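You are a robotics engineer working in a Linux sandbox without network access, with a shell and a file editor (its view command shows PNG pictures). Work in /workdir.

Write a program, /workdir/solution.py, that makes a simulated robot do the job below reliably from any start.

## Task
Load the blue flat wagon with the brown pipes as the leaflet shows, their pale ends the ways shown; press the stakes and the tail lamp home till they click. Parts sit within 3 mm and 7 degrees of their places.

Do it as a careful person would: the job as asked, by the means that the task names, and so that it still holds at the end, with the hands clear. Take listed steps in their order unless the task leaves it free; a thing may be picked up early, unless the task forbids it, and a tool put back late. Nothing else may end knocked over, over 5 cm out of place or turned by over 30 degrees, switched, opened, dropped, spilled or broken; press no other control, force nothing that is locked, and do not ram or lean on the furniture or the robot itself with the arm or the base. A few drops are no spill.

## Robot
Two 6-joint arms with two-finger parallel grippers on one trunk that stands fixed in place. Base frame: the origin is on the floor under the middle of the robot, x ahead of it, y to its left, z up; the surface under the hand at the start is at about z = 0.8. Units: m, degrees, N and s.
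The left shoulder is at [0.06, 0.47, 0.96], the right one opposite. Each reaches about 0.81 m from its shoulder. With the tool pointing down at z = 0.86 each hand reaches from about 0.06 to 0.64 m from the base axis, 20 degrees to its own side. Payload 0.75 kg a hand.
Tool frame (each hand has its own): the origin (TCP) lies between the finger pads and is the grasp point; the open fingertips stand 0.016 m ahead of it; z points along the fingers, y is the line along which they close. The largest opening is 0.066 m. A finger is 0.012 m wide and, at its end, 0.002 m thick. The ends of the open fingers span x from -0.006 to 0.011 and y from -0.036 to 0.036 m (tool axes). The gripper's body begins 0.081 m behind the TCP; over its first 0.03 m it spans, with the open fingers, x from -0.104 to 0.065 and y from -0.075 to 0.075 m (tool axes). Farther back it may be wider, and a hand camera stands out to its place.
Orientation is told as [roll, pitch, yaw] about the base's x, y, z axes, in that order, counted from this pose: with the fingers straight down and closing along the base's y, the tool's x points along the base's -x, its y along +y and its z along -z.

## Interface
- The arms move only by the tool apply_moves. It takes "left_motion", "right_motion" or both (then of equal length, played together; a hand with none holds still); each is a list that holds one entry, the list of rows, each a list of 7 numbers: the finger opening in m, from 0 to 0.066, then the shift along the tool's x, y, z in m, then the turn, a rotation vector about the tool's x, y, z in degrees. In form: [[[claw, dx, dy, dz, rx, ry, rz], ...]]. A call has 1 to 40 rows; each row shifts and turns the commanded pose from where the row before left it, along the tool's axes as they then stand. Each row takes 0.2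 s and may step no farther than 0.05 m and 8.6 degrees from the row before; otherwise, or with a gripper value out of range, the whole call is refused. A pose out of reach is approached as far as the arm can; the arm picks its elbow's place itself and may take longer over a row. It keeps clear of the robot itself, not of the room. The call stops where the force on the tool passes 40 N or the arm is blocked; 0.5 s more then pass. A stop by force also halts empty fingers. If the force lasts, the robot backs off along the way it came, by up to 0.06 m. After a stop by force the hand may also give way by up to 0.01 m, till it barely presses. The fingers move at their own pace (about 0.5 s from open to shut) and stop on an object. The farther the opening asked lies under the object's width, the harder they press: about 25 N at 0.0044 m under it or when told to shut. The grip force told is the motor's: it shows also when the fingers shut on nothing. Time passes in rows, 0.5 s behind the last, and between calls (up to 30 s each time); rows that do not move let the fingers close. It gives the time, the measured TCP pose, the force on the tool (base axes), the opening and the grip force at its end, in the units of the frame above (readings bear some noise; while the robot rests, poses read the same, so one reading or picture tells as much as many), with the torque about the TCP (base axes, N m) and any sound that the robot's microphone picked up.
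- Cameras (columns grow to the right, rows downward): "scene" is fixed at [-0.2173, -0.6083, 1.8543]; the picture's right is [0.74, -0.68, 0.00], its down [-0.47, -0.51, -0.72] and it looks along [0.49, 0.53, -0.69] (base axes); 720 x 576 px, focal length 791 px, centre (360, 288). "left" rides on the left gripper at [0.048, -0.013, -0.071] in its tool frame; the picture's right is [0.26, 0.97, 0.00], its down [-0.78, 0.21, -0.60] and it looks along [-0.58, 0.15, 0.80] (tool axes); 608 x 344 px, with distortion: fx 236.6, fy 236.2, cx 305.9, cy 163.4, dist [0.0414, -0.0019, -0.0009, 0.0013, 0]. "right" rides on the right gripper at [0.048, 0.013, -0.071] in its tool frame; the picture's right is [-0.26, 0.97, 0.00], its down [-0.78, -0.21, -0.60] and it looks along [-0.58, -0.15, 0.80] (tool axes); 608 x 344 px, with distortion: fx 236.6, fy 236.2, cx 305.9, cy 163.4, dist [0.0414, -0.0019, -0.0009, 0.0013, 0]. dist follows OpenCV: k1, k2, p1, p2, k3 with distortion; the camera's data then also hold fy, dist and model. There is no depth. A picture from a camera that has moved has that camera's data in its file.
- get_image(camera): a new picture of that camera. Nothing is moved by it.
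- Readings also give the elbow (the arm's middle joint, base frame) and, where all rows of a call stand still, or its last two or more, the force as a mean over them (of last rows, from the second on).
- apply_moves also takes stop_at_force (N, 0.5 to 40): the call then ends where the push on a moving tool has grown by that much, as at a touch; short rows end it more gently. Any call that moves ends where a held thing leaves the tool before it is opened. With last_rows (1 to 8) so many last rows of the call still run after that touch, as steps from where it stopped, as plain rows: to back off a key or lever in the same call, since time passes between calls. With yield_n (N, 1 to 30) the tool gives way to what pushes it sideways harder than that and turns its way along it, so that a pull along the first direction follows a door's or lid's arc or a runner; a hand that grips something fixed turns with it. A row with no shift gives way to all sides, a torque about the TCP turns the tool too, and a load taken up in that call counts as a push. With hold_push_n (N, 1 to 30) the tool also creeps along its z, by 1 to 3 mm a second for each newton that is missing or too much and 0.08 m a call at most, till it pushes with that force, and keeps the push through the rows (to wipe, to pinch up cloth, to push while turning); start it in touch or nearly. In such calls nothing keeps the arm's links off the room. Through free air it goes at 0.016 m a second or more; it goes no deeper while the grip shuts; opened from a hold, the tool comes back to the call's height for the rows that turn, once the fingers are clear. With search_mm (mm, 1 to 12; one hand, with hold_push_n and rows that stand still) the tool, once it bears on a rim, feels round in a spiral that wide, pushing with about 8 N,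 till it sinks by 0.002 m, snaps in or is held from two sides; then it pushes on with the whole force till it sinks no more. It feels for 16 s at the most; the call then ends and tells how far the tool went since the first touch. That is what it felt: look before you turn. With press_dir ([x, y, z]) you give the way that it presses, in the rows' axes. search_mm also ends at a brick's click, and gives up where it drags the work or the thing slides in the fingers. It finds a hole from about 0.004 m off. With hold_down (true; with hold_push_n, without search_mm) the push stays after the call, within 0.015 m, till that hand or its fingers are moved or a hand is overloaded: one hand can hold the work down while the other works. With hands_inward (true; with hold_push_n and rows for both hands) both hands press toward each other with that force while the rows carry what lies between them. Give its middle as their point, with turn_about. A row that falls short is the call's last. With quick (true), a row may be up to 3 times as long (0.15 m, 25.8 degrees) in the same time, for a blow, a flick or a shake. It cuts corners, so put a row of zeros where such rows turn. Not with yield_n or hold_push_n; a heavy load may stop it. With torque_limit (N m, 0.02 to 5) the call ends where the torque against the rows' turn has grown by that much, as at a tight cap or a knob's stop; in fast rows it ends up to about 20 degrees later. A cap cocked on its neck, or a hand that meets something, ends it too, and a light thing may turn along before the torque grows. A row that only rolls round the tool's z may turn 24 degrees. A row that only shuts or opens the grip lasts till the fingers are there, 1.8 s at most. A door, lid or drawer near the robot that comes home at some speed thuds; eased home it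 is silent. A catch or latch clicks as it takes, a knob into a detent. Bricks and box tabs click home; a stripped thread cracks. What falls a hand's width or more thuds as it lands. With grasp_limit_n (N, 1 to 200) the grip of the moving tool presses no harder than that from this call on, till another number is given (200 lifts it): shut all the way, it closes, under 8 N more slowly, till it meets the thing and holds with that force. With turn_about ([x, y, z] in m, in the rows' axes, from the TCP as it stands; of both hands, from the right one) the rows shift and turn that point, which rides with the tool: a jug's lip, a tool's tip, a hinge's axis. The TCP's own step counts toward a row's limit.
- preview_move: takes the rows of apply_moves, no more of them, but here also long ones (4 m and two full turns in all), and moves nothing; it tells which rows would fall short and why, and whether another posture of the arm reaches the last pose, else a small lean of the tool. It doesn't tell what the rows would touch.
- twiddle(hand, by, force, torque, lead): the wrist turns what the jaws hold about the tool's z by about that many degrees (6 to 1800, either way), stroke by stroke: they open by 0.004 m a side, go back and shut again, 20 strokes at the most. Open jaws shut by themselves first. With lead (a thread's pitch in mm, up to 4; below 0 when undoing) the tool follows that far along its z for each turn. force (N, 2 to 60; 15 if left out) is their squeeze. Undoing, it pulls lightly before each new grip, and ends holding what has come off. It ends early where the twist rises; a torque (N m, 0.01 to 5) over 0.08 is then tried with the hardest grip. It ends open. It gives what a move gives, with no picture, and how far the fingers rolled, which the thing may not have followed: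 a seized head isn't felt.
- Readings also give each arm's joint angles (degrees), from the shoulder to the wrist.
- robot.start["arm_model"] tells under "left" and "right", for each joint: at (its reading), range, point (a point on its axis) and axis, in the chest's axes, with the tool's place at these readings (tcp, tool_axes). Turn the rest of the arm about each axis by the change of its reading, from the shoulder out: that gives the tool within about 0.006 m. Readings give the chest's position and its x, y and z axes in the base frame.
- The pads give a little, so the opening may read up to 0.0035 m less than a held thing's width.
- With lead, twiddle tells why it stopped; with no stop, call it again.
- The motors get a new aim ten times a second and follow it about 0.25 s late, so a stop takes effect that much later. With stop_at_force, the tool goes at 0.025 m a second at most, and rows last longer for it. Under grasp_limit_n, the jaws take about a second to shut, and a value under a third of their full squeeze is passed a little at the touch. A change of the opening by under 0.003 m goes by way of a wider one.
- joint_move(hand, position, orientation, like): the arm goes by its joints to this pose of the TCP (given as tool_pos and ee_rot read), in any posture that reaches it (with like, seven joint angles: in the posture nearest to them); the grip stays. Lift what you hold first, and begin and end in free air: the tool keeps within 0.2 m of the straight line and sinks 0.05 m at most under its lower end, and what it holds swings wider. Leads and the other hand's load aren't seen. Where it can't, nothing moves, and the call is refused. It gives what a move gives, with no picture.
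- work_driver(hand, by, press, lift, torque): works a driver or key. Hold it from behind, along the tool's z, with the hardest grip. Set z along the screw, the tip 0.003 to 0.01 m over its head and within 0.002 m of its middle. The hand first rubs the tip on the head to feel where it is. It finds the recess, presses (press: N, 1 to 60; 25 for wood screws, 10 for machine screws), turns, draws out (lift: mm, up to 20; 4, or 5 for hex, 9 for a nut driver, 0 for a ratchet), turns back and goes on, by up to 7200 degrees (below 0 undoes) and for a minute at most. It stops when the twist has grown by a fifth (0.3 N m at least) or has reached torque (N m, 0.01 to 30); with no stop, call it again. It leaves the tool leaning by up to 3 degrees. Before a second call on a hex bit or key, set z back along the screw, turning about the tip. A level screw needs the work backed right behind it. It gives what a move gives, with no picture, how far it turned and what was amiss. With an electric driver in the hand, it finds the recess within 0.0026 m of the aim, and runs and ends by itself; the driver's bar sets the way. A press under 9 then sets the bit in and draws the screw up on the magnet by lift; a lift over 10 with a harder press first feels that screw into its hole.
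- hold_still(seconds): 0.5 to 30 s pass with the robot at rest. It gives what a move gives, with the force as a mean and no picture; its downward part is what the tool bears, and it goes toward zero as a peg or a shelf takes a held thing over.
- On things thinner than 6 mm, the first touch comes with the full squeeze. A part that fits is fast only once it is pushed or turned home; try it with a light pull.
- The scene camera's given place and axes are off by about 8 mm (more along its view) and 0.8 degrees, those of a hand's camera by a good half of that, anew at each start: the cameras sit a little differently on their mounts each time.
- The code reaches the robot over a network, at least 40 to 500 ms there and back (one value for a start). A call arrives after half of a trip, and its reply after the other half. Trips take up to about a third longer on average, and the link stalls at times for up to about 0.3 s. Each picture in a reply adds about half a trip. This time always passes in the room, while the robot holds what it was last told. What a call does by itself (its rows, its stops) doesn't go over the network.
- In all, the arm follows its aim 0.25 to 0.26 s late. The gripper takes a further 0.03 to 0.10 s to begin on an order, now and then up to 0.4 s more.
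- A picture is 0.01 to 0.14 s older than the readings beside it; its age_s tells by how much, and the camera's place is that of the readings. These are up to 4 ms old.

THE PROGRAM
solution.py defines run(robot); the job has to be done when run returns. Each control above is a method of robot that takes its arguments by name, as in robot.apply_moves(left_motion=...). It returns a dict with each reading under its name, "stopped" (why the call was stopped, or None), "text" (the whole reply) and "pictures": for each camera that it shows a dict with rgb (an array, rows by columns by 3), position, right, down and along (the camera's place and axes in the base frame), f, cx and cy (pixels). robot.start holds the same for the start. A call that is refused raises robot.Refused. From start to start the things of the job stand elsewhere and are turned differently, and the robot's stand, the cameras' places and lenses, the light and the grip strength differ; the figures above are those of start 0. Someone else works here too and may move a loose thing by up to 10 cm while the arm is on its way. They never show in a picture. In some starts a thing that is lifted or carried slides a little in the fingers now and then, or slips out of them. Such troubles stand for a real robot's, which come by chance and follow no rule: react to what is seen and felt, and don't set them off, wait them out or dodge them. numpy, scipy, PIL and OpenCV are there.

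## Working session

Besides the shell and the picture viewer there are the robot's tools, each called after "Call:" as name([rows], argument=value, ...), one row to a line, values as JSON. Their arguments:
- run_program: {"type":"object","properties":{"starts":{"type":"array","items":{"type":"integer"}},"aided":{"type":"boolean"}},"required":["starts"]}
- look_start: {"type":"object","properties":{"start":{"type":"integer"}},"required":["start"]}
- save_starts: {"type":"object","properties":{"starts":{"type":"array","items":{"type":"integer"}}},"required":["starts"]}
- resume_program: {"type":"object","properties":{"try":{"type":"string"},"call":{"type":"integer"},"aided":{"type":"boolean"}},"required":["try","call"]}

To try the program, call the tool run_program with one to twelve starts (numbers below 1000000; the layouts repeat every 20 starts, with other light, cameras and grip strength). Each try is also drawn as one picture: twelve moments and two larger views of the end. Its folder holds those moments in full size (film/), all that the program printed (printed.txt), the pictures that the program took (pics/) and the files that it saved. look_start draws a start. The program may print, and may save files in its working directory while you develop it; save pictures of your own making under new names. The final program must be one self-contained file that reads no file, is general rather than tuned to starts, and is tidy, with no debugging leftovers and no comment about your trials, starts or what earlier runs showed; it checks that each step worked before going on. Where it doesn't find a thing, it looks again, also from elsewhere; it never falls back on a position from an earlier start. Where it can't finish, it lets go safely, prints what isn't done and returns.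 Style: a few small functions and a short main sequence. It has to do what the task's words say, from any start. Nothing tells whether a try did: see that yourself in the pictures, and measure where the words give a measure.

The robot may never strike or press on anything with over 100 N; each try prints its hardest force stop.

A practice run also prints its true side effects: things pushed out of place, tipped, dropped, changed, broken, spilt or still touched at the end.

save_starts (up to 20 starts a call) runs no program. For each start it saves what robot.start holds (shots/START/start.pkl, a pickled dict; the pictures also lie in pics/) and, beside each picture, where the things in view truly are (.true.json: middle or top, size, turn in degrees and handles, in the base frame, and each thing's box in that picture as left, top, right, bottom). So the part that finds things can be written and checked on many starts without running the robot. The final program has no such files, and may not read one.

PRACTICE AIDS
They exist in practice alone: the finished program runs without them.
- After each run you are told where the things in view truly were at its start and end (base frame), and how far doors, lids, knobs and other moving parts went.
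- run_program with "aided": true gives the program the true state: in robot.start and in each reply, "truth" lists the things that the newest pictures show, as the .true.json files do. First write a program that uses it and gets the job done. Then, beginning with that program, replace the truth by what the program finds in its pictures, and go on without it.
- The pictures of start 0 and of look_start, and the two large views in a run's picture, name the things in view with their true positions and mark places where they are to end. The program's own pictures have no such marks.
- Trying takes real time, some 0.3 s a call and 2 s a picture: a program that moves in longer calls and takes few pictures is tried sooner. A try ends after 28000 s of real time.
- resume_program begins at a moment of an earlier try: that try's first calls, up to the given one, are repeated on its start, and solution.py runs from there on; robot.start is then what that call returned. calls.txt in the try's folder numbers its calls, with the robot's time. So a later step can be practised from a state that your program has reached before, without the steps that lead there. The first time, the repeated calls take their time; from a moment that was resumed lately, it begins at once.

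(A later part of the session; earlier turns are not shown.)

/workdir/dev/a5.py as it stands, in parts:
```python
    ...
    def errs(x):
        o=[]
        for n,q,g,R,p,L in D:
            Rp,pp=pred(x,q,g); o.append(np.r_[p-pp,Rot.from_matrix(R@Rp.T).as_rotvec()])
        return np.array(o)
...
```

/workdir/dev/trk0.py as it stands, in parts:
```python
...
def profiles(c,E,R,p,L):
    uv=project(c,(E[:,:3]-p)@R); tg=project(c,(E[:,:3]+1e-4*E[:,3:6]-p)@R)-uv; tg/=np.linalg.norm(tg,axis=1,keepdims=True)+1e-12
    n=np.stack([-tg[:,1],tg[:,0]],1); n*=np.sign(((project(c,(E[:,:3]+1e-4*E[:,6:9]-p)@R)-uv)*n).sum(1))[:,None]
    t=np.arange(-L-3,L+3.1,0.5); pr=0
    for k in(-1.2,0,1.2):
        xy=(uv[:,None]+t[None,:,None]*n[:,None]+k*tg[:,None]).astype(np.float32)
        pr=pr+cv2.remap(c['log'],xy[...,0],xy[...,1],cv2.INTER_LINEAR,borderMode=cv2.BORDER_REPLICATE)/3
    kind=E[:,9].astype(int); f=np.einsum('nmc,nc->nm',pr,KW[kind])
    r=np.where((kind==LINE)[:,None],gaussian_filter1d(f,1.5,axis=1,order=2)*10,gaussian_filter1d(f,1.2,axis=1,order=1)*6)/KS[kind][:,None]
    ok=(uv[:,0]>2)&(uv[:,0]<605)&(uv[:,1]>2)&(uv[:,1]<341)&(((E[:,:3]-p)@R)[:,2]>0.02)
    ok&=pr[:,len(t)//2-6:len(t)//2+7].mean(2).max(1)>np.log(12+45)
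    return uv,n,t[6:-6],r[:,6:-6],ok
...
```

```bash
mkdir -p /workdir/src && cd /workdir/src && cat > a_geometry.py <<'E'
"""Loads the pipe wagon as its leaflet shows.

Lengths are in mm and angles in degrees. Poses are 4x4 matrices in the wagon's frame: the origin
is on the loading board under the wagon's middle, y runs along the wagon away from its lamp pin,
z is up. Each arm finds its own place and joint errors in that frame by looking at the wagon.
"""
import itertools

import cv2
import numpy as np
from scipy.ndimage import gaussian_filter1d
from scipy.spatial.transform import Rotation


class Setback(Exception):
    """A step did not work out."""


# ---------------------------------------------------------------- poses and solids

X, Y, Z = np.eye(3)


def shift(x=0.0, y=0.0, z=0.0):
    place = np.stack(np.broadcast_arrays(x, y, z), -1)
    pose = np.tile(np.eye(4), place.shape[:-1] + (1, 1))
    pose[..., :3, 3] = place
    return pose


def spin(axis, angle):
    angle = np.radians(angle)
    i, j = {"x": (1, 2), "y": (2, 0), "z": (0, 1)}[axis]
    pose = np.tile(np.eye(4), np.shape(angle) + (1, 1))
    pose[..., i, i] = pose[..., j, j] = np.cos(angle)
    pose[..., j, i], pose[..., i, j] = np.sin(angle), -np.sin(angle)
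    return pose


def twist(step):
    """The pose for a shift followed by a rotation vector."""
    step = np.array(step, float)
    pose = shift(step[..., 0], step[..., 1], step[..., 2])
    pose[..., :3, :3] = Rotation.from_rotvec(step[..., 3:], degrees=True).as_matrix()
    return pose


def untwist(pose):
    turn = Rotation.from_matrix(pose[..., :3, :3].copy()).as_rotvec(degrees=True)
    return np.concatenate([pose[..., :3, 3], turn], -1)


def inv(pose):
    return np.linalg.inv(pose)


def norm(vector):
    return np.linalg.norm(vector, axis=-1)


def unit(vector):
    return vector / (norm(vector)[..., None] + 1e-12)


def moved(pose, points):
    return points @ np.swapaxes(pose[..., :3, :3], -1, -2) + pose[..., None, :3, 3]


def combinations(*values):
    """One flat array for each argument; together they run through all combinations."""
    return [grid.ravel().astype(float) for grid in np.meshgrid(*values, indexing="ij")]


class Solid:
    """A box, or a cylinder about its z axis."""

    def __init__(self, pose, half, is_round=False):
        self.pose, self.half, self.is_round = pose, np.array(half, float), is_round
        self.extent = np.abs(pose[:3, :3]) @ self.half

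    def at(self, pose):
        return Solid(pose @ self.pose, self.half, self.is_round)

    def distance(self, points):
        local = np.abs((points - self.pose[:3, 3]) @ self.pose[:3, :3])
        if self.is_round:
            over = np.stack([norm(local[..., :2]), local[..., 2]], -1) - self.half[1:]
        else:
            over = local - self.half
        return norm(np.maximum(over, 0)) + np.minimum(over.max(-1), 0)


def box(*spans):
    spans = np.array(spans, float)
    return Solid(shift(*spans.mean(1)), np.abs(spans[:, 1] - spans[:, 0]) / 2)


def post(x, y, radius, low, high):
    return Solid(shift(x, y, (low + high) / 2), [radius, radius, (high - low) / 2], True)


def distance(points, solids, limit=40.0):
    """How far each point is from the nearest solid, up to a limit."""
    flat = points.reshape(-1, 3)
    result = np.full(len(flat), limit)
    x, y, z = np.ascontiguousarray(flat.T)
    for solid in solids:
        (cx, cy, cz), (rx, ry, rz) = solid.pose[:3, 3], solid.extent + limit
        near = np.flatnonzero((abs(z - cz) < rz) & (abs(y - cy) < ry) & (abs(x - cx) < rx))
        if len(near):
            result[near] = np.minimum(result[near], solid.distance(flat[near]))
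    return result.reshape(points.shape[:-1])


E
cat > b_vision.py <<'E'
# ---------------------------------------------------------------- fitting outlines to pictures

# How an edge shows: weights on the logarithms of red, green and blue that grow towards the
# inside of the thing, and whether it is a thin dark line instead of a step.
BLUE = (-2, 0, 2, 0)
RED = (1.4, -1.4, 0, 0)
DARK = (-0.67, -0.67, -0.67, 0)
SEAM = (2.8, 2.8, 2.8, 1)
COARSE = (5, 4, 3, 2, 2, 1.5, 1.2, 1, 0.8, 0.8)
FINE = (2, 1.5, 1.2, 1, 0.8, 0.8)


def edge(points, along, inward, look):
    columns = (points, along, inward, look)
    return np.hstack([np.broadcast_to(c, (len(points), np.shape(c)[-1])) for c in columns])


def line(start, end, inward, look, count):
    start, end = np.array(start, float), np.array(end, float)
    points = start + (np.arange(count)[:, None] + 0.5) / count * (end - start)
    return edge(points, unit(end - start), inward, look)


def circle(centre, radius, look, count=20):
    out = spin("z", np.arange(count) * 360 / count)[:, :3, 0]
    return edge(centre + radius * out, np.cross(Z, out), -out, look)


class View:
    """A hand camera's picture, with the camera's pose and the pixels the fingers leave free."""

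    def __init__(self, picture, q, width):
        self.lens = {key: picture[key] for key in ("f", "fy", "cx", "cy", "dist")}
        self.rgb, self.q, self.width = picture["rgb"], q, width
        self.log = np.log(cv2.GaussianBlur(self.rgb.astype(np.float32), (0, 0), 0.5) + 12)
        self.free = np.ones(self.rgb.shape[:2], np.float32)
        self.pose = np.eye(4)

    def project(self, points):
        local = (points - self.pose[:3, 3]) @ self.pose[:3, :3]
        depth = np.maximum(local[..., 2], 1.0)
        x, y = local[..., 0] / depth, local[..., 1] / depth
        k1, k2, p1, p2, _ = self.lens["dist"]
        square = np.minimum(x * x + y * y, 4)
        scale = 1 + k1 * square + k2 * square ** 2
        u = x * scale + 2 * p1 * x * y + p2 * (square + 2 * x * x)
        v = y * scale + 2 * p2 * x * y + p1 * (square + 2 * y * y)
        return np.stack([self.lens["cx"] + self.lens["f"] * u,
                         self.lens["cy"] + self.lens["fy"] * v], -1)

    def sees(self, points, solids=()):
        """Which points are in the picture and hidden neither by the fingers nor by solids."""
        seen = sample(self.free, self.project(points), cv2.BORDER_CONSTANT) > 0.99
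        if solids and seen.any():
            to_eye = self.pose[:3, 3] - points[seen]
            steps = np.r_[1.5, 3:100:3, 100:300:8]
            steps = np.minimum(steps, norm(to_eye)[:, None])[..., None]
            rays = points[seen][:, None] + steps * unit(to_eye)[:, None]
            seen[seen] = distance(rays, solids, 1.0).min(1) > -0.2
        return seen


def sample(image, pixels, border=cv2.BORDER_REPLICATE):
    flat = np.clip(pixels.reshape(-1, 2), -1e4, 1e4).astype(np.float32)
    grid = np.pad(flat, ((0, 512 - len(flat) % 512), (0, 0))).reshape(-1, 512, 2)
    values = cv2.remap(image, grid, None, cv2.INTER_LINEAR, borderMode=border)
    return values.reshape(-1, *image.shape[2:])[:len(flat)].reshape(pixels.shape[:-1] + image.shape[2:])


def match(view, edges, pose, blur):
    """For each edge point: how far off the picture shows it, how clearly, and its derivatives."""
    points = moved(pose, edges[:, :3])
    pixels = view.project(points)
    slope = np.stack([view.project(points + 0.01 * axis) - pixels for axis in pose[:3, :3].T], -1) * 100
    along = unit(np.einsum("nij,nj->ni", slope, edges[:, 3:6]))
    across = along[:, ::-1] * (-1, 1)
    across *= np.sign(np.einsum("ni,nij,nj->n", across, slope, edges[:, 6:9]))[:, None]
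    offsets = np.arange(-int(3 * blur) - 4, int(3 * blur) + 4.1, 0.5)
    path = pixels[:, None] + offsets[:, None] * across[:, None]
    colours = sum(sample(view.log, path + k * along[:, None]) for k in (-1.2, 0, 1.2)) / 3
    profile = np.einsum("nmc,nc->nm", colours, edges[:, 9:12])
    response = np.where(edges[:, 12:] == 1, 10 * gaussian_filter1d(profile, 1.5, order=2),
                        6 * gaussian_filter1d(profile, 1.2, order=1))
    response = np.where(edges[:, 12:] == 2, abs(response), np.maximum(response, 0))
    before, here, after = response[:, 5:-7], response[:, 6:-6], response[:, 7:-5]
    is_peak = (here >= before) & (here > after)
    peaks = offsets[6:-6] + is_peak * 0.25 * (before - after) / np.minimum(before + after - 2 * here, -1e-9)
    votes = is_peak * np.minimum(here, 0.7) ** 2 * np.exp(-0.5 * (peaks / blur) ** 2)
    total = votes.sum(1)
    pull = np.einsum("ni,nij->nj", across, slope)
    jacobian = np.hstack([pull, np.radians(np.cross(edges[:, :3], pull))])
    return (votes * peaks).sum(1) / (total + 1e-9), total / (total + 0.15), jacobian


class Fit:
    """Moves an outline onto a picture, from a guess that may be off by `spread` in its own axes."""

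    def __init__(self, view, edges, guess, spread, blurs=COARSE):
        prior = np.diag(1 / np.square(spread, dtype=float))
        self.pose, self.support, self.share, self.information = guess, 0.0, 0.0, prior * 0
        for blur in blurs if len(edges) else ():
            error, weight, jacobian = match(view, edges, self.pose, blur)
            trust = weight / (1 + len(edges) / 25) / min(blur, 1) ** 2 * 4
            self.information = jacobian.T @ (jacobian * trust[:, None])
            drift = untwist(inv(guess) @ self.pose)
            step = np.linalg.solve(self.information + prior, jacobian.T @ (trust * error) - prior @ drift)
            self.pose = self.pose @ twist(step)
            self.support, self.share = weight.sum(), weight.mean()
        self.covariance = np.linalg.inv(self.information + prior)


E
cat > c_arm.py <<'E'
# ---------------------------------------------------------------- the arms

UPPER_ARM, FOREARM, HAND = np.array([59.55, 0, 300]), 300.0, 199.7
JOINT_LOW = np.array([-170, -95, 27, -168, 8, -168])
JOINT_HIGH = np.array([170, 65, 165, 168, 120, 168])
WIDE_OPEN = 66.0
# A finger's section by its z in the tool frame: z, its two ends in x, its inner and outer face.
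FINGER = np.array([(-62, -24, 32, 4, 24), (-30, -17, 22, 4, 19.5), (-12, -11, 14.5, 2.5, 14.1),
                   (16, -1.1, 8.4, 0, 2.3)])


def links(side, q):
    """The poses of elbow, wrist and tool, from the shoulder."""
    q = np.moveaxis(q, -1, 0)
    elbow = spin("z", side * q[0]) @ spin("y", q[1]) @ shift(*UPPER_ARM) @ spin("y", q[2] - 90)
    wrist = elbow @ shift(x=FOREARM) @ spin("x", side * q[3]) @ spin("y", q[4])
    return elbow, wrist, wrist @ spin("x", side * q[5]) @ spin("y", 90) @ shift(z=HAND)


def joints(side, tool):
    """The joint angles for a tool pose given from the shoulder; NaN where it is too far."""
    x, y, z = np.moveaxis(tool[..., :3, 3] - HAND * tool[..., :3, 2], -1, 0)
    span, upper = np.sqrt(x * x + y * y + z * z), norm(UPPER_ARM)
    crank, heading = np.degrees(np.arctan2(UPPER_ARM[0], UPPER_ARM[2])), np.degrees(np.arctan2(y, x))
    with np.errstate(invalid="ignore"):
        lift = np.arccos((upper ** 2 + span ** 2 - FOREARM ** 2) / (2 * upper * span))
        bend = np.arccos((span ** 2 - upper ** 2 - FOREARM ** 2) / (2 * upper * FOREARM))
    lean, bend = np.degrees(np.arctan2(np.hypot(x, y), z) - lift) - crank, np.degrees(bend) + crank
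    m = spin("y", 90 - lean - bend) @ spin("z", -heading) @ tool @ spin("y", -90)
    wrist = np.degrees([side * np.arctan2(m[..., 1, 0], -m[..., 2, 0]),
                        np.arccos(np.clip(m[..., 0, 0], -1, 1)),
                        side * np.arctan2(m[..., 0, 1], m[..., 0, 2])])
    return np.stack([side * heading, lean, bend, *wrist], -1)


def finger_section(z):
    return [np.interp(z, FINGER[:, 0], column) for column in FINGER.T[1:]]


def finger_outline(width):
    edges = []
    for s in (-1, 1):
        y = s * width / 2
        edges += [line((8.42, y + s * 2.3, 16), (14.15, y + s * 14.11, -12), -X, DARK, 24),
                  line((7.5, y, 16), (0, y, 16), s * Y, DARK, 10),
                  line((-1.12, y, 16), (-15.45, y + s * 3.77, -25), X, DARK, 30)]
    return np.vstack(edges)


def hand_balls(side):
    """Balls that fill the shut hand: x, y, z, radius, and which way each goes as the hand opens."""
    balls = []
    for z in (15, 13, 10.5, 7, 2, -4, -11, -19, -28, -38, -49, -60):
        low, high, inner, outer = finger_section(z)
        r = (outer - inner) / 2
        for x in np.linspace(low + 0.8 * r, high - 0.8 * r, 3):
            balls += [(x, s * (inner + r), z, r, s) for s in (-1, 1)]
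    balls += [(x, y, -92, 22, 0) for x in (-12, 16) for y in np.linspace(-60, 60, 6)]
    balls += [(55, 13 * side, -77, 17, 0), (45, 13 * side, -100, 20, 0)]
    balls += [(x, 0, z, 28, 0) for x in (-82, -55) for z in (-108, -128)]
    balls += [(0, 0, z, 39, 0) for z in (-130, -160, -190)]
    return np.array(balls)


class Joints:
    """Learns how far each joint rests from its aim, by its load and the way it last moved."""

    def __init__(self):
        self.gain = np.array([(0, 0, 0.33, 0), (2.6, 0, 0.35, 1.1), (3.4, 0, 0.4, 1.1),
                              (6, 0, 0.25, 2), (6, 0, 0.25, 2), (0, 0, 0.3, 0)])
        self.doubt = np.array([np.diag(np.square([s, 0.2, 0.12, s / 2])) for s in (0, 1, 1, 6, 6, 0)])

    @staticmethod
    def terms(side, q, way):
        elbow, wrist, tool = links(side, q[..., None, :] + np.vstack([np.zeros(6), 0.01 * np.eye(6)]))
        height = 0.3 * elbow[..., 2, 3] + 0.4 * wrist[..., 2, 3] + 0.3 * tool[..., 2, 3]
        load = np.degrees(height[..., :1] - height[..., 1:]) / 10
        return np.stack([load, np.ones_like(load), -way + 0 * load, -way * abs(load)], -1)

    def lag(self, side, q, way):
        return (self.terms(side, q, way) * self.gain).sum(-1)

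    def learn(self, side, q, way, lag):
        for j, terms in enumerate(self.terms(side, q, way)):
            doubt = self.doubt[j] + np.diag(np.square([0, 0.03, 0.02, 0]))
            gain = doubt @ terms / (terms @ doubt @ terms + 0.1 ** 2)
            if way[j]:
                self.gain[j] += gain * np.clip(lag[j] - terms @ self.gain[j], -1, 1)
                self.doubt[j] = doubt - np.outer(gain, terms @ doubt)


class Arm:
    """One arm with its camera, and what it has learnt about its own errors."""

    def __init__(self, robot, name):
        self.robot, self.name, self.side = robot, name, -1 if name == "left" else 1
        start = robot.start
        self.shoulder = 1000 * (np.array(start["chest position"]) + (0.06, -0.47 * self.side, 0))
        self.read(start)
        self.aim, self.way, self.opening = None, np.zeros(6), WIDE_OPEN
        self.soft, self.balls, self.sightings = Joints(), hand_balls(self.side), []
        self.given_mount = inv(self.reading) @ self.told_camera(start["pictures"][name])
        self.mount = self.given_mount
        # The shoulder's place, the offsets of the joints and a small twist of the hand.
        self.errors = np.r_[self.shoulder - (0, 0, BOARD_HEIGHT), np.zeros(12)]
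        self.load = None

    def read(self, reply):
        turn = Rotation.from_euler("xyz", reply[self.name + "_ee_rot"], degrees=True).as_matrix()
        self.reading = shift(*(1000 * np.array(reply[self.name + "_tool_pos"]) - self.shoulder))
        self.reading[:3, :3] = turn * (-1, 1, -1)
        self.q = joints(self.side, self.reading)
        self.width = 1000 * reply[self.name + "_width"]
        self.force = np.array(reply[self.name + "_contact_force"])
        self.reply = reply

    def told_camera(self, picture):
        pose = shift(*(1000 * np.array(picture["position"]) - self.shoulder))
        axes = np.array([picture["right"], picture["down"], picture["along"]]).T
        pose[:3, :3] = Rotation.from_matrix(axes).as_matrix()
        return pose

    def tool(self, q=None, errors=None):
        q, errors = self.q if q is None else q, self.errors if errors is None else errors
        return shift(*errors[:3]) @ links(self.side, q + errors[3:9])[2] @ twist(errors[9:])

    def solve(self, tool):
        """The joint readings that put the tool at a pose; NaN where the arm cannot."""
        q = joints(self.side, shift(*-self.errors[:3]) @ tool @ inv(twist(self.errors[9:])))
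        q = q - self.errors[3:9]
        return np.where(((q > JOINT_LOW) & (q < JOINT_HIGH)).all(-1, keepdims=True), q, np.nan)

    def body(self, q, opening):
        """Centres and radii of balls that fill hand and arm."""
        elbow, wrist, _ = links(self.side, q + self.errors[3:9])
        hand = moved(self.tool(q), self.balls[:, :3] + np.outer(self.balls[:, 4], Y) * opening / 2)
        forearm = moved(elbow, np.outer(np.linspace(0, FOREARM, 7), X))
        upper = elbow[..., None, :3, 3] * np.linspace(0.3, 0.85, 4)[:, None]
        limbs = np.concatenate([forearm, upper], -2) + self.errors[:3]
        return np.concatenate([hand, limbs], -2), np.r_[self.balls[:, 3], np.full(11, 42)]

    def take_command(self):
        """Gives the arm an aim that is known exactly, where it stands."""
        self.aim = self.q - self.soft.lag(self.side, self.q, 0)
        pose = links(self.side, self.aim)[2]
        turn = Rotation.from_matrix(pose[:3, :3] * (-1, 1, -1)).as_euler("xyz", degrees=True)
        self.read(self.robot.joint_move(hand=self.name, orientation=turn.tolist(),
                                        position=((pose[:3, 3] + self.shoulder) / 1000).tolist()))

    def send(self, aims, **options):
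        """Plays joint aims as rows; returns why the robot stopped early, if it did."""
        poses = links(self.side, np.vstack([self.aim, aims]))[2]
        rows = []
        for step in untwist(inv(poses[:-1]) @ poses[1:]):
            count = int(max(norm(step[:3]) / 49, norm(step[3:]) / 8.5)) + 1
            parts = twist(np.outer(np.arange(count + 1) / count, step))
            rows += [[self.opening / 1000, *(row[:3] / 1000), *row[3:]]
                     for row in untwist(inv(parts[:-1]) @ parts[1:])]
        for first in range(0, len(rows), 40):
            motion = {self.name + "_motion": [np.array(rows[first:first + 40]).tolist()]}
            self.read(self.robot.apply_moves(**motion, **options))
            if self.reply["stopped"]:
                self.aim, self.way = self.q, np.zeros(6)
                return self.reply["stopped"]
        self.aim = aims[-1]
        return None

    def follow(self, path, touching=False, **options):
        """Moves along joint readings, one a row, aiming past the joints' sag and friction."""
        ways, last, way = [], self.q, np.zeros(6)
        for q in path:
            moving = abs(q - last) > 0.03
            way, last = np.where(moving, np.sign(q - last), way), np.where(moving, q, last)
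            ways.append(way)
        stopped = self.send(path - self.soft.lag(self.side, path, np.array(ways)), **options)
        if not stopped and not touching:
            self.soft.learn(self.side, self.q, way, self.q - self.aim)
        note("follow", self.name, path[-1], way, self.q, self.aim, stopped)  # DBG
        return stopped

    def look(self):
        picture = self.robot.get_image(camera=self.name)["pictures"][self.name]
        view = View(picture, joints(self.side, self.told_camera(picture) @ inv(self.given_mount)), self.width)
        self.locate(view)
        note("view", self.name, view)  # DBG
        return view

    def locate(self, view):
        """Gives a picture its pose and masks the fingers in it."""
        view.pose = self.mount
        view.free[:] = 0
        view.free[3:-3, 3:-3] = 1
        for s in (-1, 1):
            for levels in ((16, -12), (-12, -30), (-30, -45)):
                corners = [(x, s * (view.width / 2 + y), z) for z in levels for section in [finger_section(z)]
                           for x in section[:2] for y in section[2:]]
                hull = cv2.convexHull(np.clip(view.project(np.array(corners)), -3e3, 3e3).astype(np.int32))
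                cv2.fillConvexPoly(view.free, hull, 0)
                cv2.polylines(view.free, [hull], True, 0, 6)
        view.pose = self.tool(view.q) @ self.mount

    def find_fingers(self, views):
        """Finds how the camera sits on the hand from the fingers, which stay dark in all pictures."""
        brightest = np.max([view.rgb for view in views], 0)
        view = View({**views[0].lens, "rgb": brightest}, None, WIDE_OPEN)
        view.log, view.pose = 2 * np.log(brightest.astype(np.float32) + 60), self.given_mount
        edges = finger_outline(views[0].width)
        light = cv2.GaussianBlur(np.clip((brightest.max(2) - 40.0) / 35, 0, 1), (0, 0), 1)
        places = np.stack(combinations(*[np.arange(-18, 18.1, step) for step in (1, 1, 2)]), -1)
        points, inward = edges[::2, :3] + places[:, None], edges[::2, 6:9]
        contrast = sample(light, view.project(points - inward)) - 2 * sample(light, view.project(points + inward))
        fit = Fit(view, edges, shift(*places[contrast.mean(1).argmax()]), (5, 5, 5, 0.4, 0.4, 0.4))
        note("fingers", self.name, untwist(fit.pose), fit.share)  # DBG
        if fit.share < 0.5:
            raise Setback(f"the {self.name} camera does not show the fingers")
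        self.mount = inv(fit.pose) @ self.given_mount

    def calibrate(self, view, fit):
        """Adds a sighting of the wagon and fits the arm's errors to all sightings."""
        floor = np.diag(np.square([0.25, 0.25, 0.25, 0.1, 0.1, 0.1]))
        whiten = np.linalg.cholesky(np.linalg.inv(fit.covariance + floor)).T
        self.sightings.append((view.q, inv(view.pose) @ fit.pose, whiten))
        q, wagon, whiten = map(np.array, zip(*self.sightings))
        usual = np.r_[self.errors[:2], self.shoulder[2] - BOARD_HEIGHT, np.zeros(12)]
        spread = np.r_[100, 100, 6, np.full(6, 2.5), np.full(3, 2.0), np.full(3, 0.5)]

        def misfit(errors):
            return np.einsum("nij,nj->ni", whiten, untwist(self.tool(q, errors) @ self.mount @ wagon))

        for round_ in range(6):
            now = misfit(self.errors)
            weight = 1 / np.sqrt(1 + (round_ > 1) * np.square(now).sum(1, keepdims=True) / 25)
            slopes = [(weight * (misfit(self.errors + 0.01 * e) - now)).ravel() * 100 for e in np.eye(15)]
            system = np.vstack([np.transpose(slopes), np.diag(1 / spread)])
            wanted = np.r_[-(weight * now).ravel(), (usual - self.errors) / spread]
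            self.errors = self.errors + np.linalg.lstsq(system, wanted, rcond=None)[0]
        self.locate(view)
        note("calibrated", self.name, self.errors, norm(now))  # DBG


E
cat > d_scene.py <<'E'
# ---------------------------------------------------------------- the wagon and its surroundings

BOARD_HEIGHT = 814.0
DECK, SOCKET_TOP = 51.4, 63.0
SOCKETS = [(x, y) for x in (38, -38) for y in (-42, 42)]
PIN = (0, -99)
LEAFLET = Solid(shift(-23.5, 336, 128) @ spin("y", 30.9) @ shift(x=3), (4, 213, 150))
WAGON = [box((-44.5, 44.5), (-111, 111), (36, DECK)), box((-36, 36), (-124, 124), (0, 46)),
         *[post(x, y, 7, DECK, SOCKET_TOP) for x, y in SOCKETS],
         *[box((-32, 32), (y - 6, y + 6), (DECK, 57)) for y in (-42, 42)],
         *[box((-7, 7), (y - 6, y + 6), (DECK, 63)) for y in (-42, 42)],
         post(*PIN, 2, DECK, 63)]
FIXTURES = [box((-230, 900), (-900, 900), (-100, 0)), LEAFLET,
            box((10, 130), (135, 540), (0, 160)),
            *[box((s * 44, s * 57), (-20, 20), (0, 50)) for s in (-1, 1)],
            *[box((-34, 34), (s * 124, s * 134), (0, 52)) for s in (-1, 1)],
            post(123, -236, 10, 0, 200), box((110, 130), (-300, -225), (170, 200)),
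            box((95, 135), (-255, -190), (0, 60)),
            box((-190, -50), (-470, -335), (0, 70)),
            box((140, 230), (-120, 120), (0, 110))]


def wagon_outline():
    edges = [circle((*PIN, 52.2), 8, RED)]
    for s in (-1, 1):
        for low, high in ((-105, -55), (-30, 30), (55, 105)):
            edges += [line((s * 41.4, low, DECK), (s * 41.4, high, DECK), s * X, BLUE, 12),
                      line((s * 44.4, low, DECK), (s * 44.4, high, DECK), -s * X, BLUE, 12)]
        edges += [line((-40, s * 108.3, DECK), (40, s * 108.3, DECK), s * Y, BLUE, 18),
                  line((-40, s * 111, DECK), (40, s * 111, DECK), -s * Y, BLUE, 18)]
    for x, y in SOCKETS:
        edges += [circle((x, y, SOCKET_TOP), 4.1, DARK), circle((x, y, SOCKET_TOP), 7.4, BLUE)]
    edges += [line((-40, y, DECK), (40, y, DECK), Y, SEAM, 12) for y in range(-100, 101, 10)
              if abs(y) != 40]
    return np.vstack(edges)


WAGON_OUTLINE = wagon_outline()


def fit_wagon(view, solids, spread, guess=np.eye(4), blurs=COARSE):
    edges = WAGON_OUTLINE[view.sees(moved(guess, WAGON_OUTLINE[:, :3]), solids)]
    return Fit(view, edges, guess, spread, blurs)


def search_wagon(view, centre, reach):
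    """Fits the wagon, which may be anywhere within `reach` of a point."""
    colour = view.log - np.median(view.log[view.free > 0], 0)
    lit = view.free * (view.rgb.max(2) > 35)
    blue = cv2.GaussianBlur(np.clip((colour[..., 2] - colour[..., 0] - 0.15) / 0.3, 0, 1) * lit, (0, 0), 1.5)
    red = cv2.GaussianBlur(np.clip((colour[..., 0] - colour[..., 1] - 0.4) / 0.3, 0, 1) * lit, (0, 0), 1.5)
    frame = [(x, y, 59) for x in range(-40, 41, 10) for y in (-42, 42)]
    frame += [(x, y, DECK) for x in (-43, 43) for y in range(-100, 101, 25)]
    frame += [(x, y, DECK) for x in (-30, 0, 30) for y in (-110, 110)]
    planks = [(x, y, DECK) for x in (-25, 0, 25) for y in (-90, -65, -20, 0, 20, 65, 90)]
    span = np.arange(-reach, reach + 1, 6)
    x, y, z, yaw = combinations(centre[0] + span, centre[1] + span, (-20, 0, 20), np.arange(-12, 13, 4))
    poses = shift(x, y, z) @ spin("z", yaw)
    poses = poses[sample(blue, view.project(moved(poses, np.array(frame[6:12])))).mean(1) > 0.15]
    if not len(poses):
        return None
    score = sum(weight * sample(image, view.project(moved(poses, np.array(points))), cv2.BORDER_CONSTANT).mean(1)
                for image, points, weight in ((blue, frame, 1), (blue, planks, -1), (red, [(*PIN, 53)], 0.15)))
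    fits = []
    for guess in poses[np.argsort(-score)[:6]]:
        for tilt in ((0, 0), (5, 0), (-5, 0), (0, 5), (0, -5)):
            fit = fit_wagon(view, (), (20, 20, 20, 5, 5, 5), guess @ shift(z=DECK) @ twist((0, 0, 0, *tilt, 0)) @ shift(z=-DECK))
            fits.append(fit_wagon(view, (), (20, 20, 20, 5, 5, 5), fit.pose, FINE))
    best = max(fits, key=lambda fit: fit.support * fit.share)
    note("search", untwist(best.pose), best.support, best.share, score.max())  # DBG
    return best if best.support > 60 and best.share > 0.35 else None


E
cd .. && python - <<'E'
import sys,pickle,time
src=''.join(open(f'src/{f}.py').read() for f in 'a_geometry b_vision c_arm d_scene'.split())
g={'note':lambda *a:print(*[np.round(x,2) if not isinstance(x,str) else x for x in a])}; exec(src,g); globals().update(g)
sys.path.insert(0,'tools')
Wm={0:(.492,.096),1:(.492,.096),4:(.492,.096),6:(.492,.096),7:(.492,.096),12:(.492,.096),18:(.492,.096),2:(.542,.146),15:(.542,.146),3:(.442,.096),5:(.442,.096),9:(.442,.096),10:(.442,.096),16:(.442,.096),8:(.542,.196),11:(.592,.096),13:(.542,.096),14:(.442,.146),19:(.442,.146),17:(.492,.146)}
class R: pass
for s in range(20):
    r=R(); r.start=pickle.load(open(f'shots/{s}/start.pkl','rb')); a=Arm(r,'left'); t=time.time()
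    v=View(r.start['pictures']['left'],a.q,66); print(s,r.start['chest position'],np.abs(a.q-np.delete(r.start['left_joint angles'],2)).max().round(2),end=' ')
    g['note']=lambda *a:None
    a.find_fingers([v]); a.locate(v); f=search_wagon(v,(500,100),250)
    print(None if f is None else ((untwist(f.pose)-np.r_[Wm[s],0,0,0,0]*1e3).round(1),round(f.support),round(f.share,2)),round(time.time()-t,1))
E
```

```text
0 [-0.0001, 0.0, 0.9597] 0.12 (array([-12.6,  22.7, -14.2,   2.1,   3.7,   0.9]), 300, np.float64(0.48)) 1.7
1 [-0.0001, 0.0, 0.9599] 0.09 (array([-5. , -5.5, -0.1, -1.2,  1. ,  0.5]), 275, np.float64(0.53)) 1.4
2 [-0.0001, -0.0001, 0.9599] 0.08 (array([ -5.1,  21.8, -10.5,   1. ,   2. ,   0.9]), 210, np.float64(0.44)) 1.7
3 [0.0001, 0.0, 0.96] 0.12 (array([-5. ,  0. , -1.2, -1.1,  2.4,  2.6]), 210, np.float64(0.59)) 1.1
4 [-0.0001, -0.0, 0.9601] 0.09 (array([-24.6,  -4.7, -16. ,  -2.4,   5. ,   1.2]), 228, np.float64(0.4)) 1.5
5 [0.0001, 0.0, 0.96] 0.05 (array([  7.1, -10.6,   4.2,  -1.2,  -1.2,  -0.1]), 161, np.float64(0.46)) 1.2
6 [0.0002, 0.0, 0.9602] 0.15 (array([ 4.3,  3.6,  3.4,  0.4, -0.1,  0.3]), 130, np.float64(0.54)) 1.0
7 [-0.0001, 0.0001, 0.96] 0.14 (array([  8.8, -11.1,   5. ,   0.5,  -2.3,  -4.1]), 170, np.float64(0.52)) 1.3
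8 [0.0002, 0.0, 0.96] 0.1 (array([-36.9,   7.4, -22.5,  -1.6,   6.2,   1.6]), 298, np.float64(0.51)) 1.5
9 [-0.0, 0.0002, 0.96] 0.06 (array([ -5.2, -15.4,   1.3,  -1.3,   0.2,  -2.4]), 213, np.float64(0.57)) 1.2
10 [0.0, 0.0002, 0.9601] 0.08 (array([  2.9, -11.7,   3.8,  -1.9,  -1.3,  -0.3]), 169, np.float64(0.47)) 1.1
11 [0.0001, 0.0001, 0.9599] 0.15 None 2.0
12 [-0.0001, 0.0001, 0.9602] 0.16 (array([-5. , -9.4,  1.8, -1.3,  0.3, -0.8]), 159, np.float64(0.48)) 1.4
13 [0.0, -0.0001, 0.96] 0.09 (array([  0.6, -17.7,  -0.1,  -0. ,  -0.8,  -2.9]), 295, np.float64(0.49)) 2.0
14 [-0.0001, -0.0004, 0.9599] 0.07 (array([-2. ,  6.5, -5. ,  1.7,  0.1, -0.4]), 304, np.float64(0.6)) 1.4
15 [-0.0001, -0.0002, 0.9599] 0.06 (array([-16.9,  -2. ,  -5.7,  -0.5,   3.2,  -1.3]), 170, np.float64(0.54)) 1.2
16 [0.0001, -0.0001, 0.96] 0.09 (array([ 1.4, -2.1,  2.4, -0.6,  0.3,  1. ]), 158, np.float64(0.53)) 1.2
17 [0.0, 0.0001, 0.9599] 0.12 (array([-12.6,  -8.3,  -5.5,  -1.4,   2.4,  -0.9]), 232, np.float64(0.48)) 1.5
18 [-0.0002, 0.0, 0.96] 0.1 (array([-30.4, -26.6,  -3.1,  -3.1,   4. ,  -3.4]), 159, np.float64(0.52)) 1.0
19 [0.0001, -0.0001, 0.9599] 0.1 (array([18.5, 18.6,  1. ,  2.9, -1.8,  0.7]), 216, np.float64(0.46)) 1.4
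```

```bash
cd /workdir/src && python - <<'E'
s=open('c_arm.py').read()
s=s.replace('''self.shoulder = 1000 * (np.array(start["chest position"]) + (0.06, -0.47 * self.side, 0))''','''self.shoulder = np.round(1000 * np.array(start["chest position"])) + (60, -470 * self.side, 0)''')
open('c_arm.py','w').write(s)
E
cat > f_motion.py <<'E'
# ---------------------------------------------------------------- moving among things

def clearance(arm, q, opening, solids, load=None):
    """The least gap between solids and the arm, with balls for its load in the tool frame."""
    centres, radii = arm.body(q, opening)
    if load is not None:
        centres = np.concatenate([centres, moved(arm.tool(q), load[:, :3])], -2)
        radii = np.r_[radii, load[:, 3]]
    return np.minimum((distance(centres, solids, 70.0) - radii).min(-1), 28)


def between(arm, start, end, step=5.0):
    """Joint readings on the way to `end`, so close that no part of the hand skips a step."""
    tools = arm.tool(np.linspace(start, end, 6))
    change = untwist(inv(tools[:-1]) @ tools[1:])
    length = (norm(change[:, :3]) + 2.5 * norm(change[:, 3:])).sum()
    return np.linspace(start, end, int(length / step) + 2)[1:]


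def straight(arm, start, end, step=4.0):
    """Joint readings that take the tool along a straight line."""
    change = untwist(inv(start) @ end)
    count = int((norm(change[:3]) + 2 * norm(change[3:])) / step) + 1
    return arm.solve(start @ twist(np.outer(np.arange(1, count + 1) / count, change)))


def travel(arm, goal, solids, margin=16.0):
    """Moves to joint readings, over the top of what is in the way and slowly where it is near."""
    load = arm.load.balls_in_hand() if arm.load else None
    opening = max(arm.opening, arm.width)

    def gaps(path):
        return clearance(arm, path, opening, solids, load)

    def raised(q):
        tool = arm.tool(q)
        inward = unit((arm.errors[:3] - tool[:3, 3]) * (1, 1, 0))
        options = [arm.solve(shift(*(up * Z + back * inward)) @ tool)
                   for up, back in ((30, 12), (60, 30), (100, 60), (150, 100), (200, 150))]
        return [q] + [option for option in options if not np.isnan(option[0])]

    ends = np.array([arm.q, goal])
    end_gaps, end_places = gaps(ends) - 1.5, arm.tool(ends)[:, :3, 3]
    vias = sorted(itertools.product(raised(arm.q), raised(goal)),
                  key=lambda via: norm(np.diff([arm.q, *via, goal], axis=0)).sum())
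    for first, second in vias:
        path = np.vstack([between(arm, a, b) for a, b in ((arm.q, first), (first, second), (second, goal))])
        from_ends = norm(arm.tool(path)[:, None, :3, 3] - end_places)
        room = gaps(path)
        if (room >= np.minimum(margin, (end_gaps + 0.15 * from_ends).min(1))).all():
            break
    else:
        raise Setback("there is no free way")
    rows, index = [], 0
    while index < len(path) - 1:
        ahead = room[max(index - 4, 0):index + 10].min()
        index += int(np.clip(min(ahead / 4, (len(path) - index) / 2), 1, 7))
        rows.append(path[min(index, len(path) - 1)])
    return arm.follow(np.array(rows))


def viewpoints(arm, target, ranges, solids, margin=16.0):
    """Joint readings from which the camera has a point in the clear part of its picture."""
    length, heading, tilt, roll = combinations(ranges, np.arange(0, 360, 30), (4, 16, 28, 40, 52), np.arange(0, 360, 20))
    eye = arm.mount[:3, 3]
    sight = shift(*eye) @ spin("z", 15 * arm.side) @ spin("y", -20)
    tool = (shift(*target) @ spin("z", heading) @ spin("y", 180 - tilt) @ spin("z", roll)
            @ shift(z=-length) @ inv(sight))
    q = arm.solve(tool)
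    usable = ~np.isnan(q[:, 0]) & (abs(q[:, 3]) < 70) & (abs(q[:, 5]) < 150) & (q[:, 4] > 20) & (q[:, 2] > 32)
    q, tilt = q[usable], tilt[usable]
    free = clearance(arm, q, max(arm.opening, arm.width), solids) >= margin
    return q[free], tilt[free]


def look_at(arm, target, length, solids, margin=16.0):
    """A picture of a point, taken from about `length` away and as steeply as the arm can."""
    q, tilt = viewpoints(arm, target, length, solids, margin)
    if not len(q):
        return None
    travel(arm, q[np.argmin(tilt + 0.1 * norm(q - arm.q) + 0.1 * abs(q[:, 3]))], solids, margin)
    return arm.look()


def rest(arm, solids):
    """Draws the arm back to its own side."""
    goal = joints(arm.side, shift(210, 70 * arm.side, 130) @ spin("y", 180))
    if norm(goal - arm.q) > 5:
        travel(arm, goal, solids)


def find_wagon(arm, other):
    """The arm's first sighting of the wagon, from where it starts or from further places."""
    views = []
    known = other.errors[:2] - other.shoulder[:2] if other.sightings else None
    for x, y, lean in ((None, None, None), (270, 100, 15), (270, 40, 25), (300, 160, 0), (250, -20, 10)):
        if x is not None:
            goal = joints(arm.side, shift(*((x, y - 130 * (arm.side + 1) / 2, 1080) - arm.shoulder)) @ spin("y", 180 - lean))
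            arm.follow(between(arm, arm.q, goal, 25))
        views.append(arm.look())
        if len(views) < 2:
            continue
        arm.find_fingers(views)
        for view in views[::-1]:
            arm.locate(view)
            fit = search_wagon(view, (500, 100), 250) if known is None else search_wagon(view, -known, 70)
            if fit:
                arm.errors[:2] -= fit.pose[:2, 3]
                seen = inv(view.pose) @ fit.pose
                arm.locate(view)
                fit.pose = view.pose @ seen
                arm.calibrate(view, fit)
                return views
    raise Setback(f"the {arm.name} camera does not find the wagon")


def calibrate(arm, views, solids, count):
    """Looks at the wagon from postures as unlike as can be; returns the pictures."""
    for number in range(count):
        ranges = (300,) if number == 0 else (220, 280) if number < 3 else (150, 200, 260)
        q, tilt = viewpoints(arm, (0, -15, DECK), ranges, solids, 27 if number < 3 else 20)
        if not len(q):
            continue
        used = np.array([sighting[0] for sighting in arm.sightings])
        novelty = norm((q[:, None] - used) * (3, 1.5, 1, 1, 1, 0.6)).min(1)
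        choice = np.argmax(np.minimum(novelty, 25 + 20 * number) - 0.8 * tilt - 0.1 * norm(q - arm.q))
        travel(arm, q[choice], solids, 20)
        view = arm.look()
        views.append(view)
        fit = search_wagon(view, (0, 0), 36) if number < 3 else fit_wagon(view, WAGON, (5, 5, 5, 2, 2, 2))
        if fit:
            fit = fit_wagon(view, WAGON + [LEAFLET], (20, 20, 20, 5, 5, 5), fit.pose, FINE)
            note("wagon", untwist(fit.pose), fit.support, fit.share)  # DBG
            if fit.support > 60 and fit.share > 0.35:
                arm.calibrate(view, fit)
    return views


E
cat > x_dev.py <<'E'
# ---------------------------------------------------------------- development only
import pickle, time, traceback
NOTES = []
LOGFILE = None
CURRENT = {}
def fmt(x):
    if isinstance(x, (np.ndarray, list, tuple)) and np.asarray(x).dtype != object and np.asarray(x).dtype.kind in 'fi':
        return '[' + ' '.join('%.2f' % v for v in np.ravel(x)) + ']'
    return '%.2f' % x if isinstance(x, (float, np.floating)) else str(x)
def note(kind, *a):
    global LOGFILE
    if LOGFILE is None: LOGFILE = open('log.txt', 'w'); CURRENT['pkl'] = open('notes.pkl', 'wb')
    rb = CURRENT.get('robot')
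    if kind == 'view':
        v = a[1]; v.number = rb.n
        rec = (kind, a[0], dict(rgb=v.rgb, q=v.q, width=v.width, pose=v.pose, n=rb.n, truth=rb.truth, **v.lens)); a = (a[0], v.pose[:3, 3], v.pose[:3, 2])
    else: rec = (kind, *a)
    try: pickle.dump(rec, CURRENT['pkl']); CURRENT['pkl'].flush()
    except Exception: pass
    if kind != 'follow' or a[-1]:
        LOGFILE.write('%d %.0f %s %s\n' % (rb.n if rb else 0, rb.t if rb else 0, kind, ' '.join(fmt(x) for x in a))); LOGFILE.flush()
class Spy:
    def __init__(self, robot):
        self.robot, self.start, self.Refused, self.n, self.t, self.truth = robot, robot.start, robot.Refused, 0, 0, robot.start.get('truth')
        CURRENT['robot'] = self
    def __getattr__(self, name):
        def call(**k):
            r = getattr(self.robot, name)(**k); self.n += 1; self.t = r.get('time', self.t); self.truth = r.get('truth', self.truth)
            odd = {key: v for key, v in r.items() if not key.startswith(('left_', 'right_', 'chest')) and key not in ('text', 'pictures', 'truth', 'time') and v}
            if odd: note('reply', name, odd, [l for l in r['text'].split('\n') if not l.startswith(('left_', 'right_', 'chest', 'time'))])
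            return r
        return call
E
cat > e4.py <<'E'
def run(robot):
    robot = Spy(robot); rng = np.random.default_rng(0)
    left, right = Arm(robot, "left"), Arm(robot, "right")
    solids = FIXTURES + WAGON + [box((-160, -120), (80, 240), (0, 85)), box((-200, 110), (-320, 400), (0, 32))]
    try:
        left.take_command(); right.take_command()
        rest(right, [])
        views = calibrate(left, find_wagon(left, right), solids, 8)
        note("mount", "left", left.mount); left.find_fingers(views)
        for p in [(-125, -70, 0), (-125, 60, 0), (-135, 200, 0), (-135, 340, 0), (80, 30, 0), (80, -80, 0), (-100, -200, 0)]:
            note("survey", p); look_at(left, p, 230, solids)
        for trial in range(2):
            tool0 = shift(-38 + 76 * trial, 42 - 84 * trial, 140) @ spin("z", -40) @ spin("y", 180 - 40)
            if np.isnan(left.solve(tool0)[0]): continue
            travel(left, left.solve(tool0), solids)
            for i in range(8):
                goal = shift(*rng.normal(size=3) * (2, 2, 1)) @ tool0; q = left.solve(goal); errs = []
                for k in range(4):
                    if i % 2 == 0: left.follow(q[None])
                    else:
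                        lag = left.soft.lag(left.side, q, 0) if k == 0 else left.q - left.aim
                        f = lag * 0 + left.soft.lag(left.side, q, -1) - left.soft.lag(left.side, q, 0)
                        left.send(q - lag + np.outer([1.3, -1.2, 1.1, -1, .9, -.8, .7, -.6, .4, 0], f))
                        note("follow", "dither", q, 0 * q, left.q, left.aim, None)
                    errs.append((left.tool() - goal)[:3, 3])
                note("settle", i % 2, *errs)
        rest(left, solids)
        views = calibrate(right, find_wagon(right, left), solids, 6)
        note("mount", "right", right.mount); right.find_fingers(views)
        for p in [(-115, -226, 0), (25, -226, 0), (80, -100, 0), (-125, -70, 0)]:
            note("survey", p); look_at(right, p, 230, solids)
        rest(right, solids)
    except Exception:
        print(traceback.format_exc())
    print(robot.t, robot.n)
E
cat > ../build.sh <<'E'
#!/bin/bash
# build.sh [experiment]: dev build; build.sh final: strips DBG lines
cd /workdir/src
if [ "$1" = final ]; then cat [a-w]_*.py | grep -v '# DBG$' > ../solution.py; else cat [a-w]_*.py x_dev.py $1 > ../solution.py; fi
python -m py_compile ../solution.py && wc -l ../solution.py
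E
chmod +x ../build.sh; ../build.sh e4.py
cat > ../tools/sim.py <<'E'
"""Kinematic stand-in robot (no pictures) for catching slips in the code."""
E
```

```text
743 ../solution.py
```

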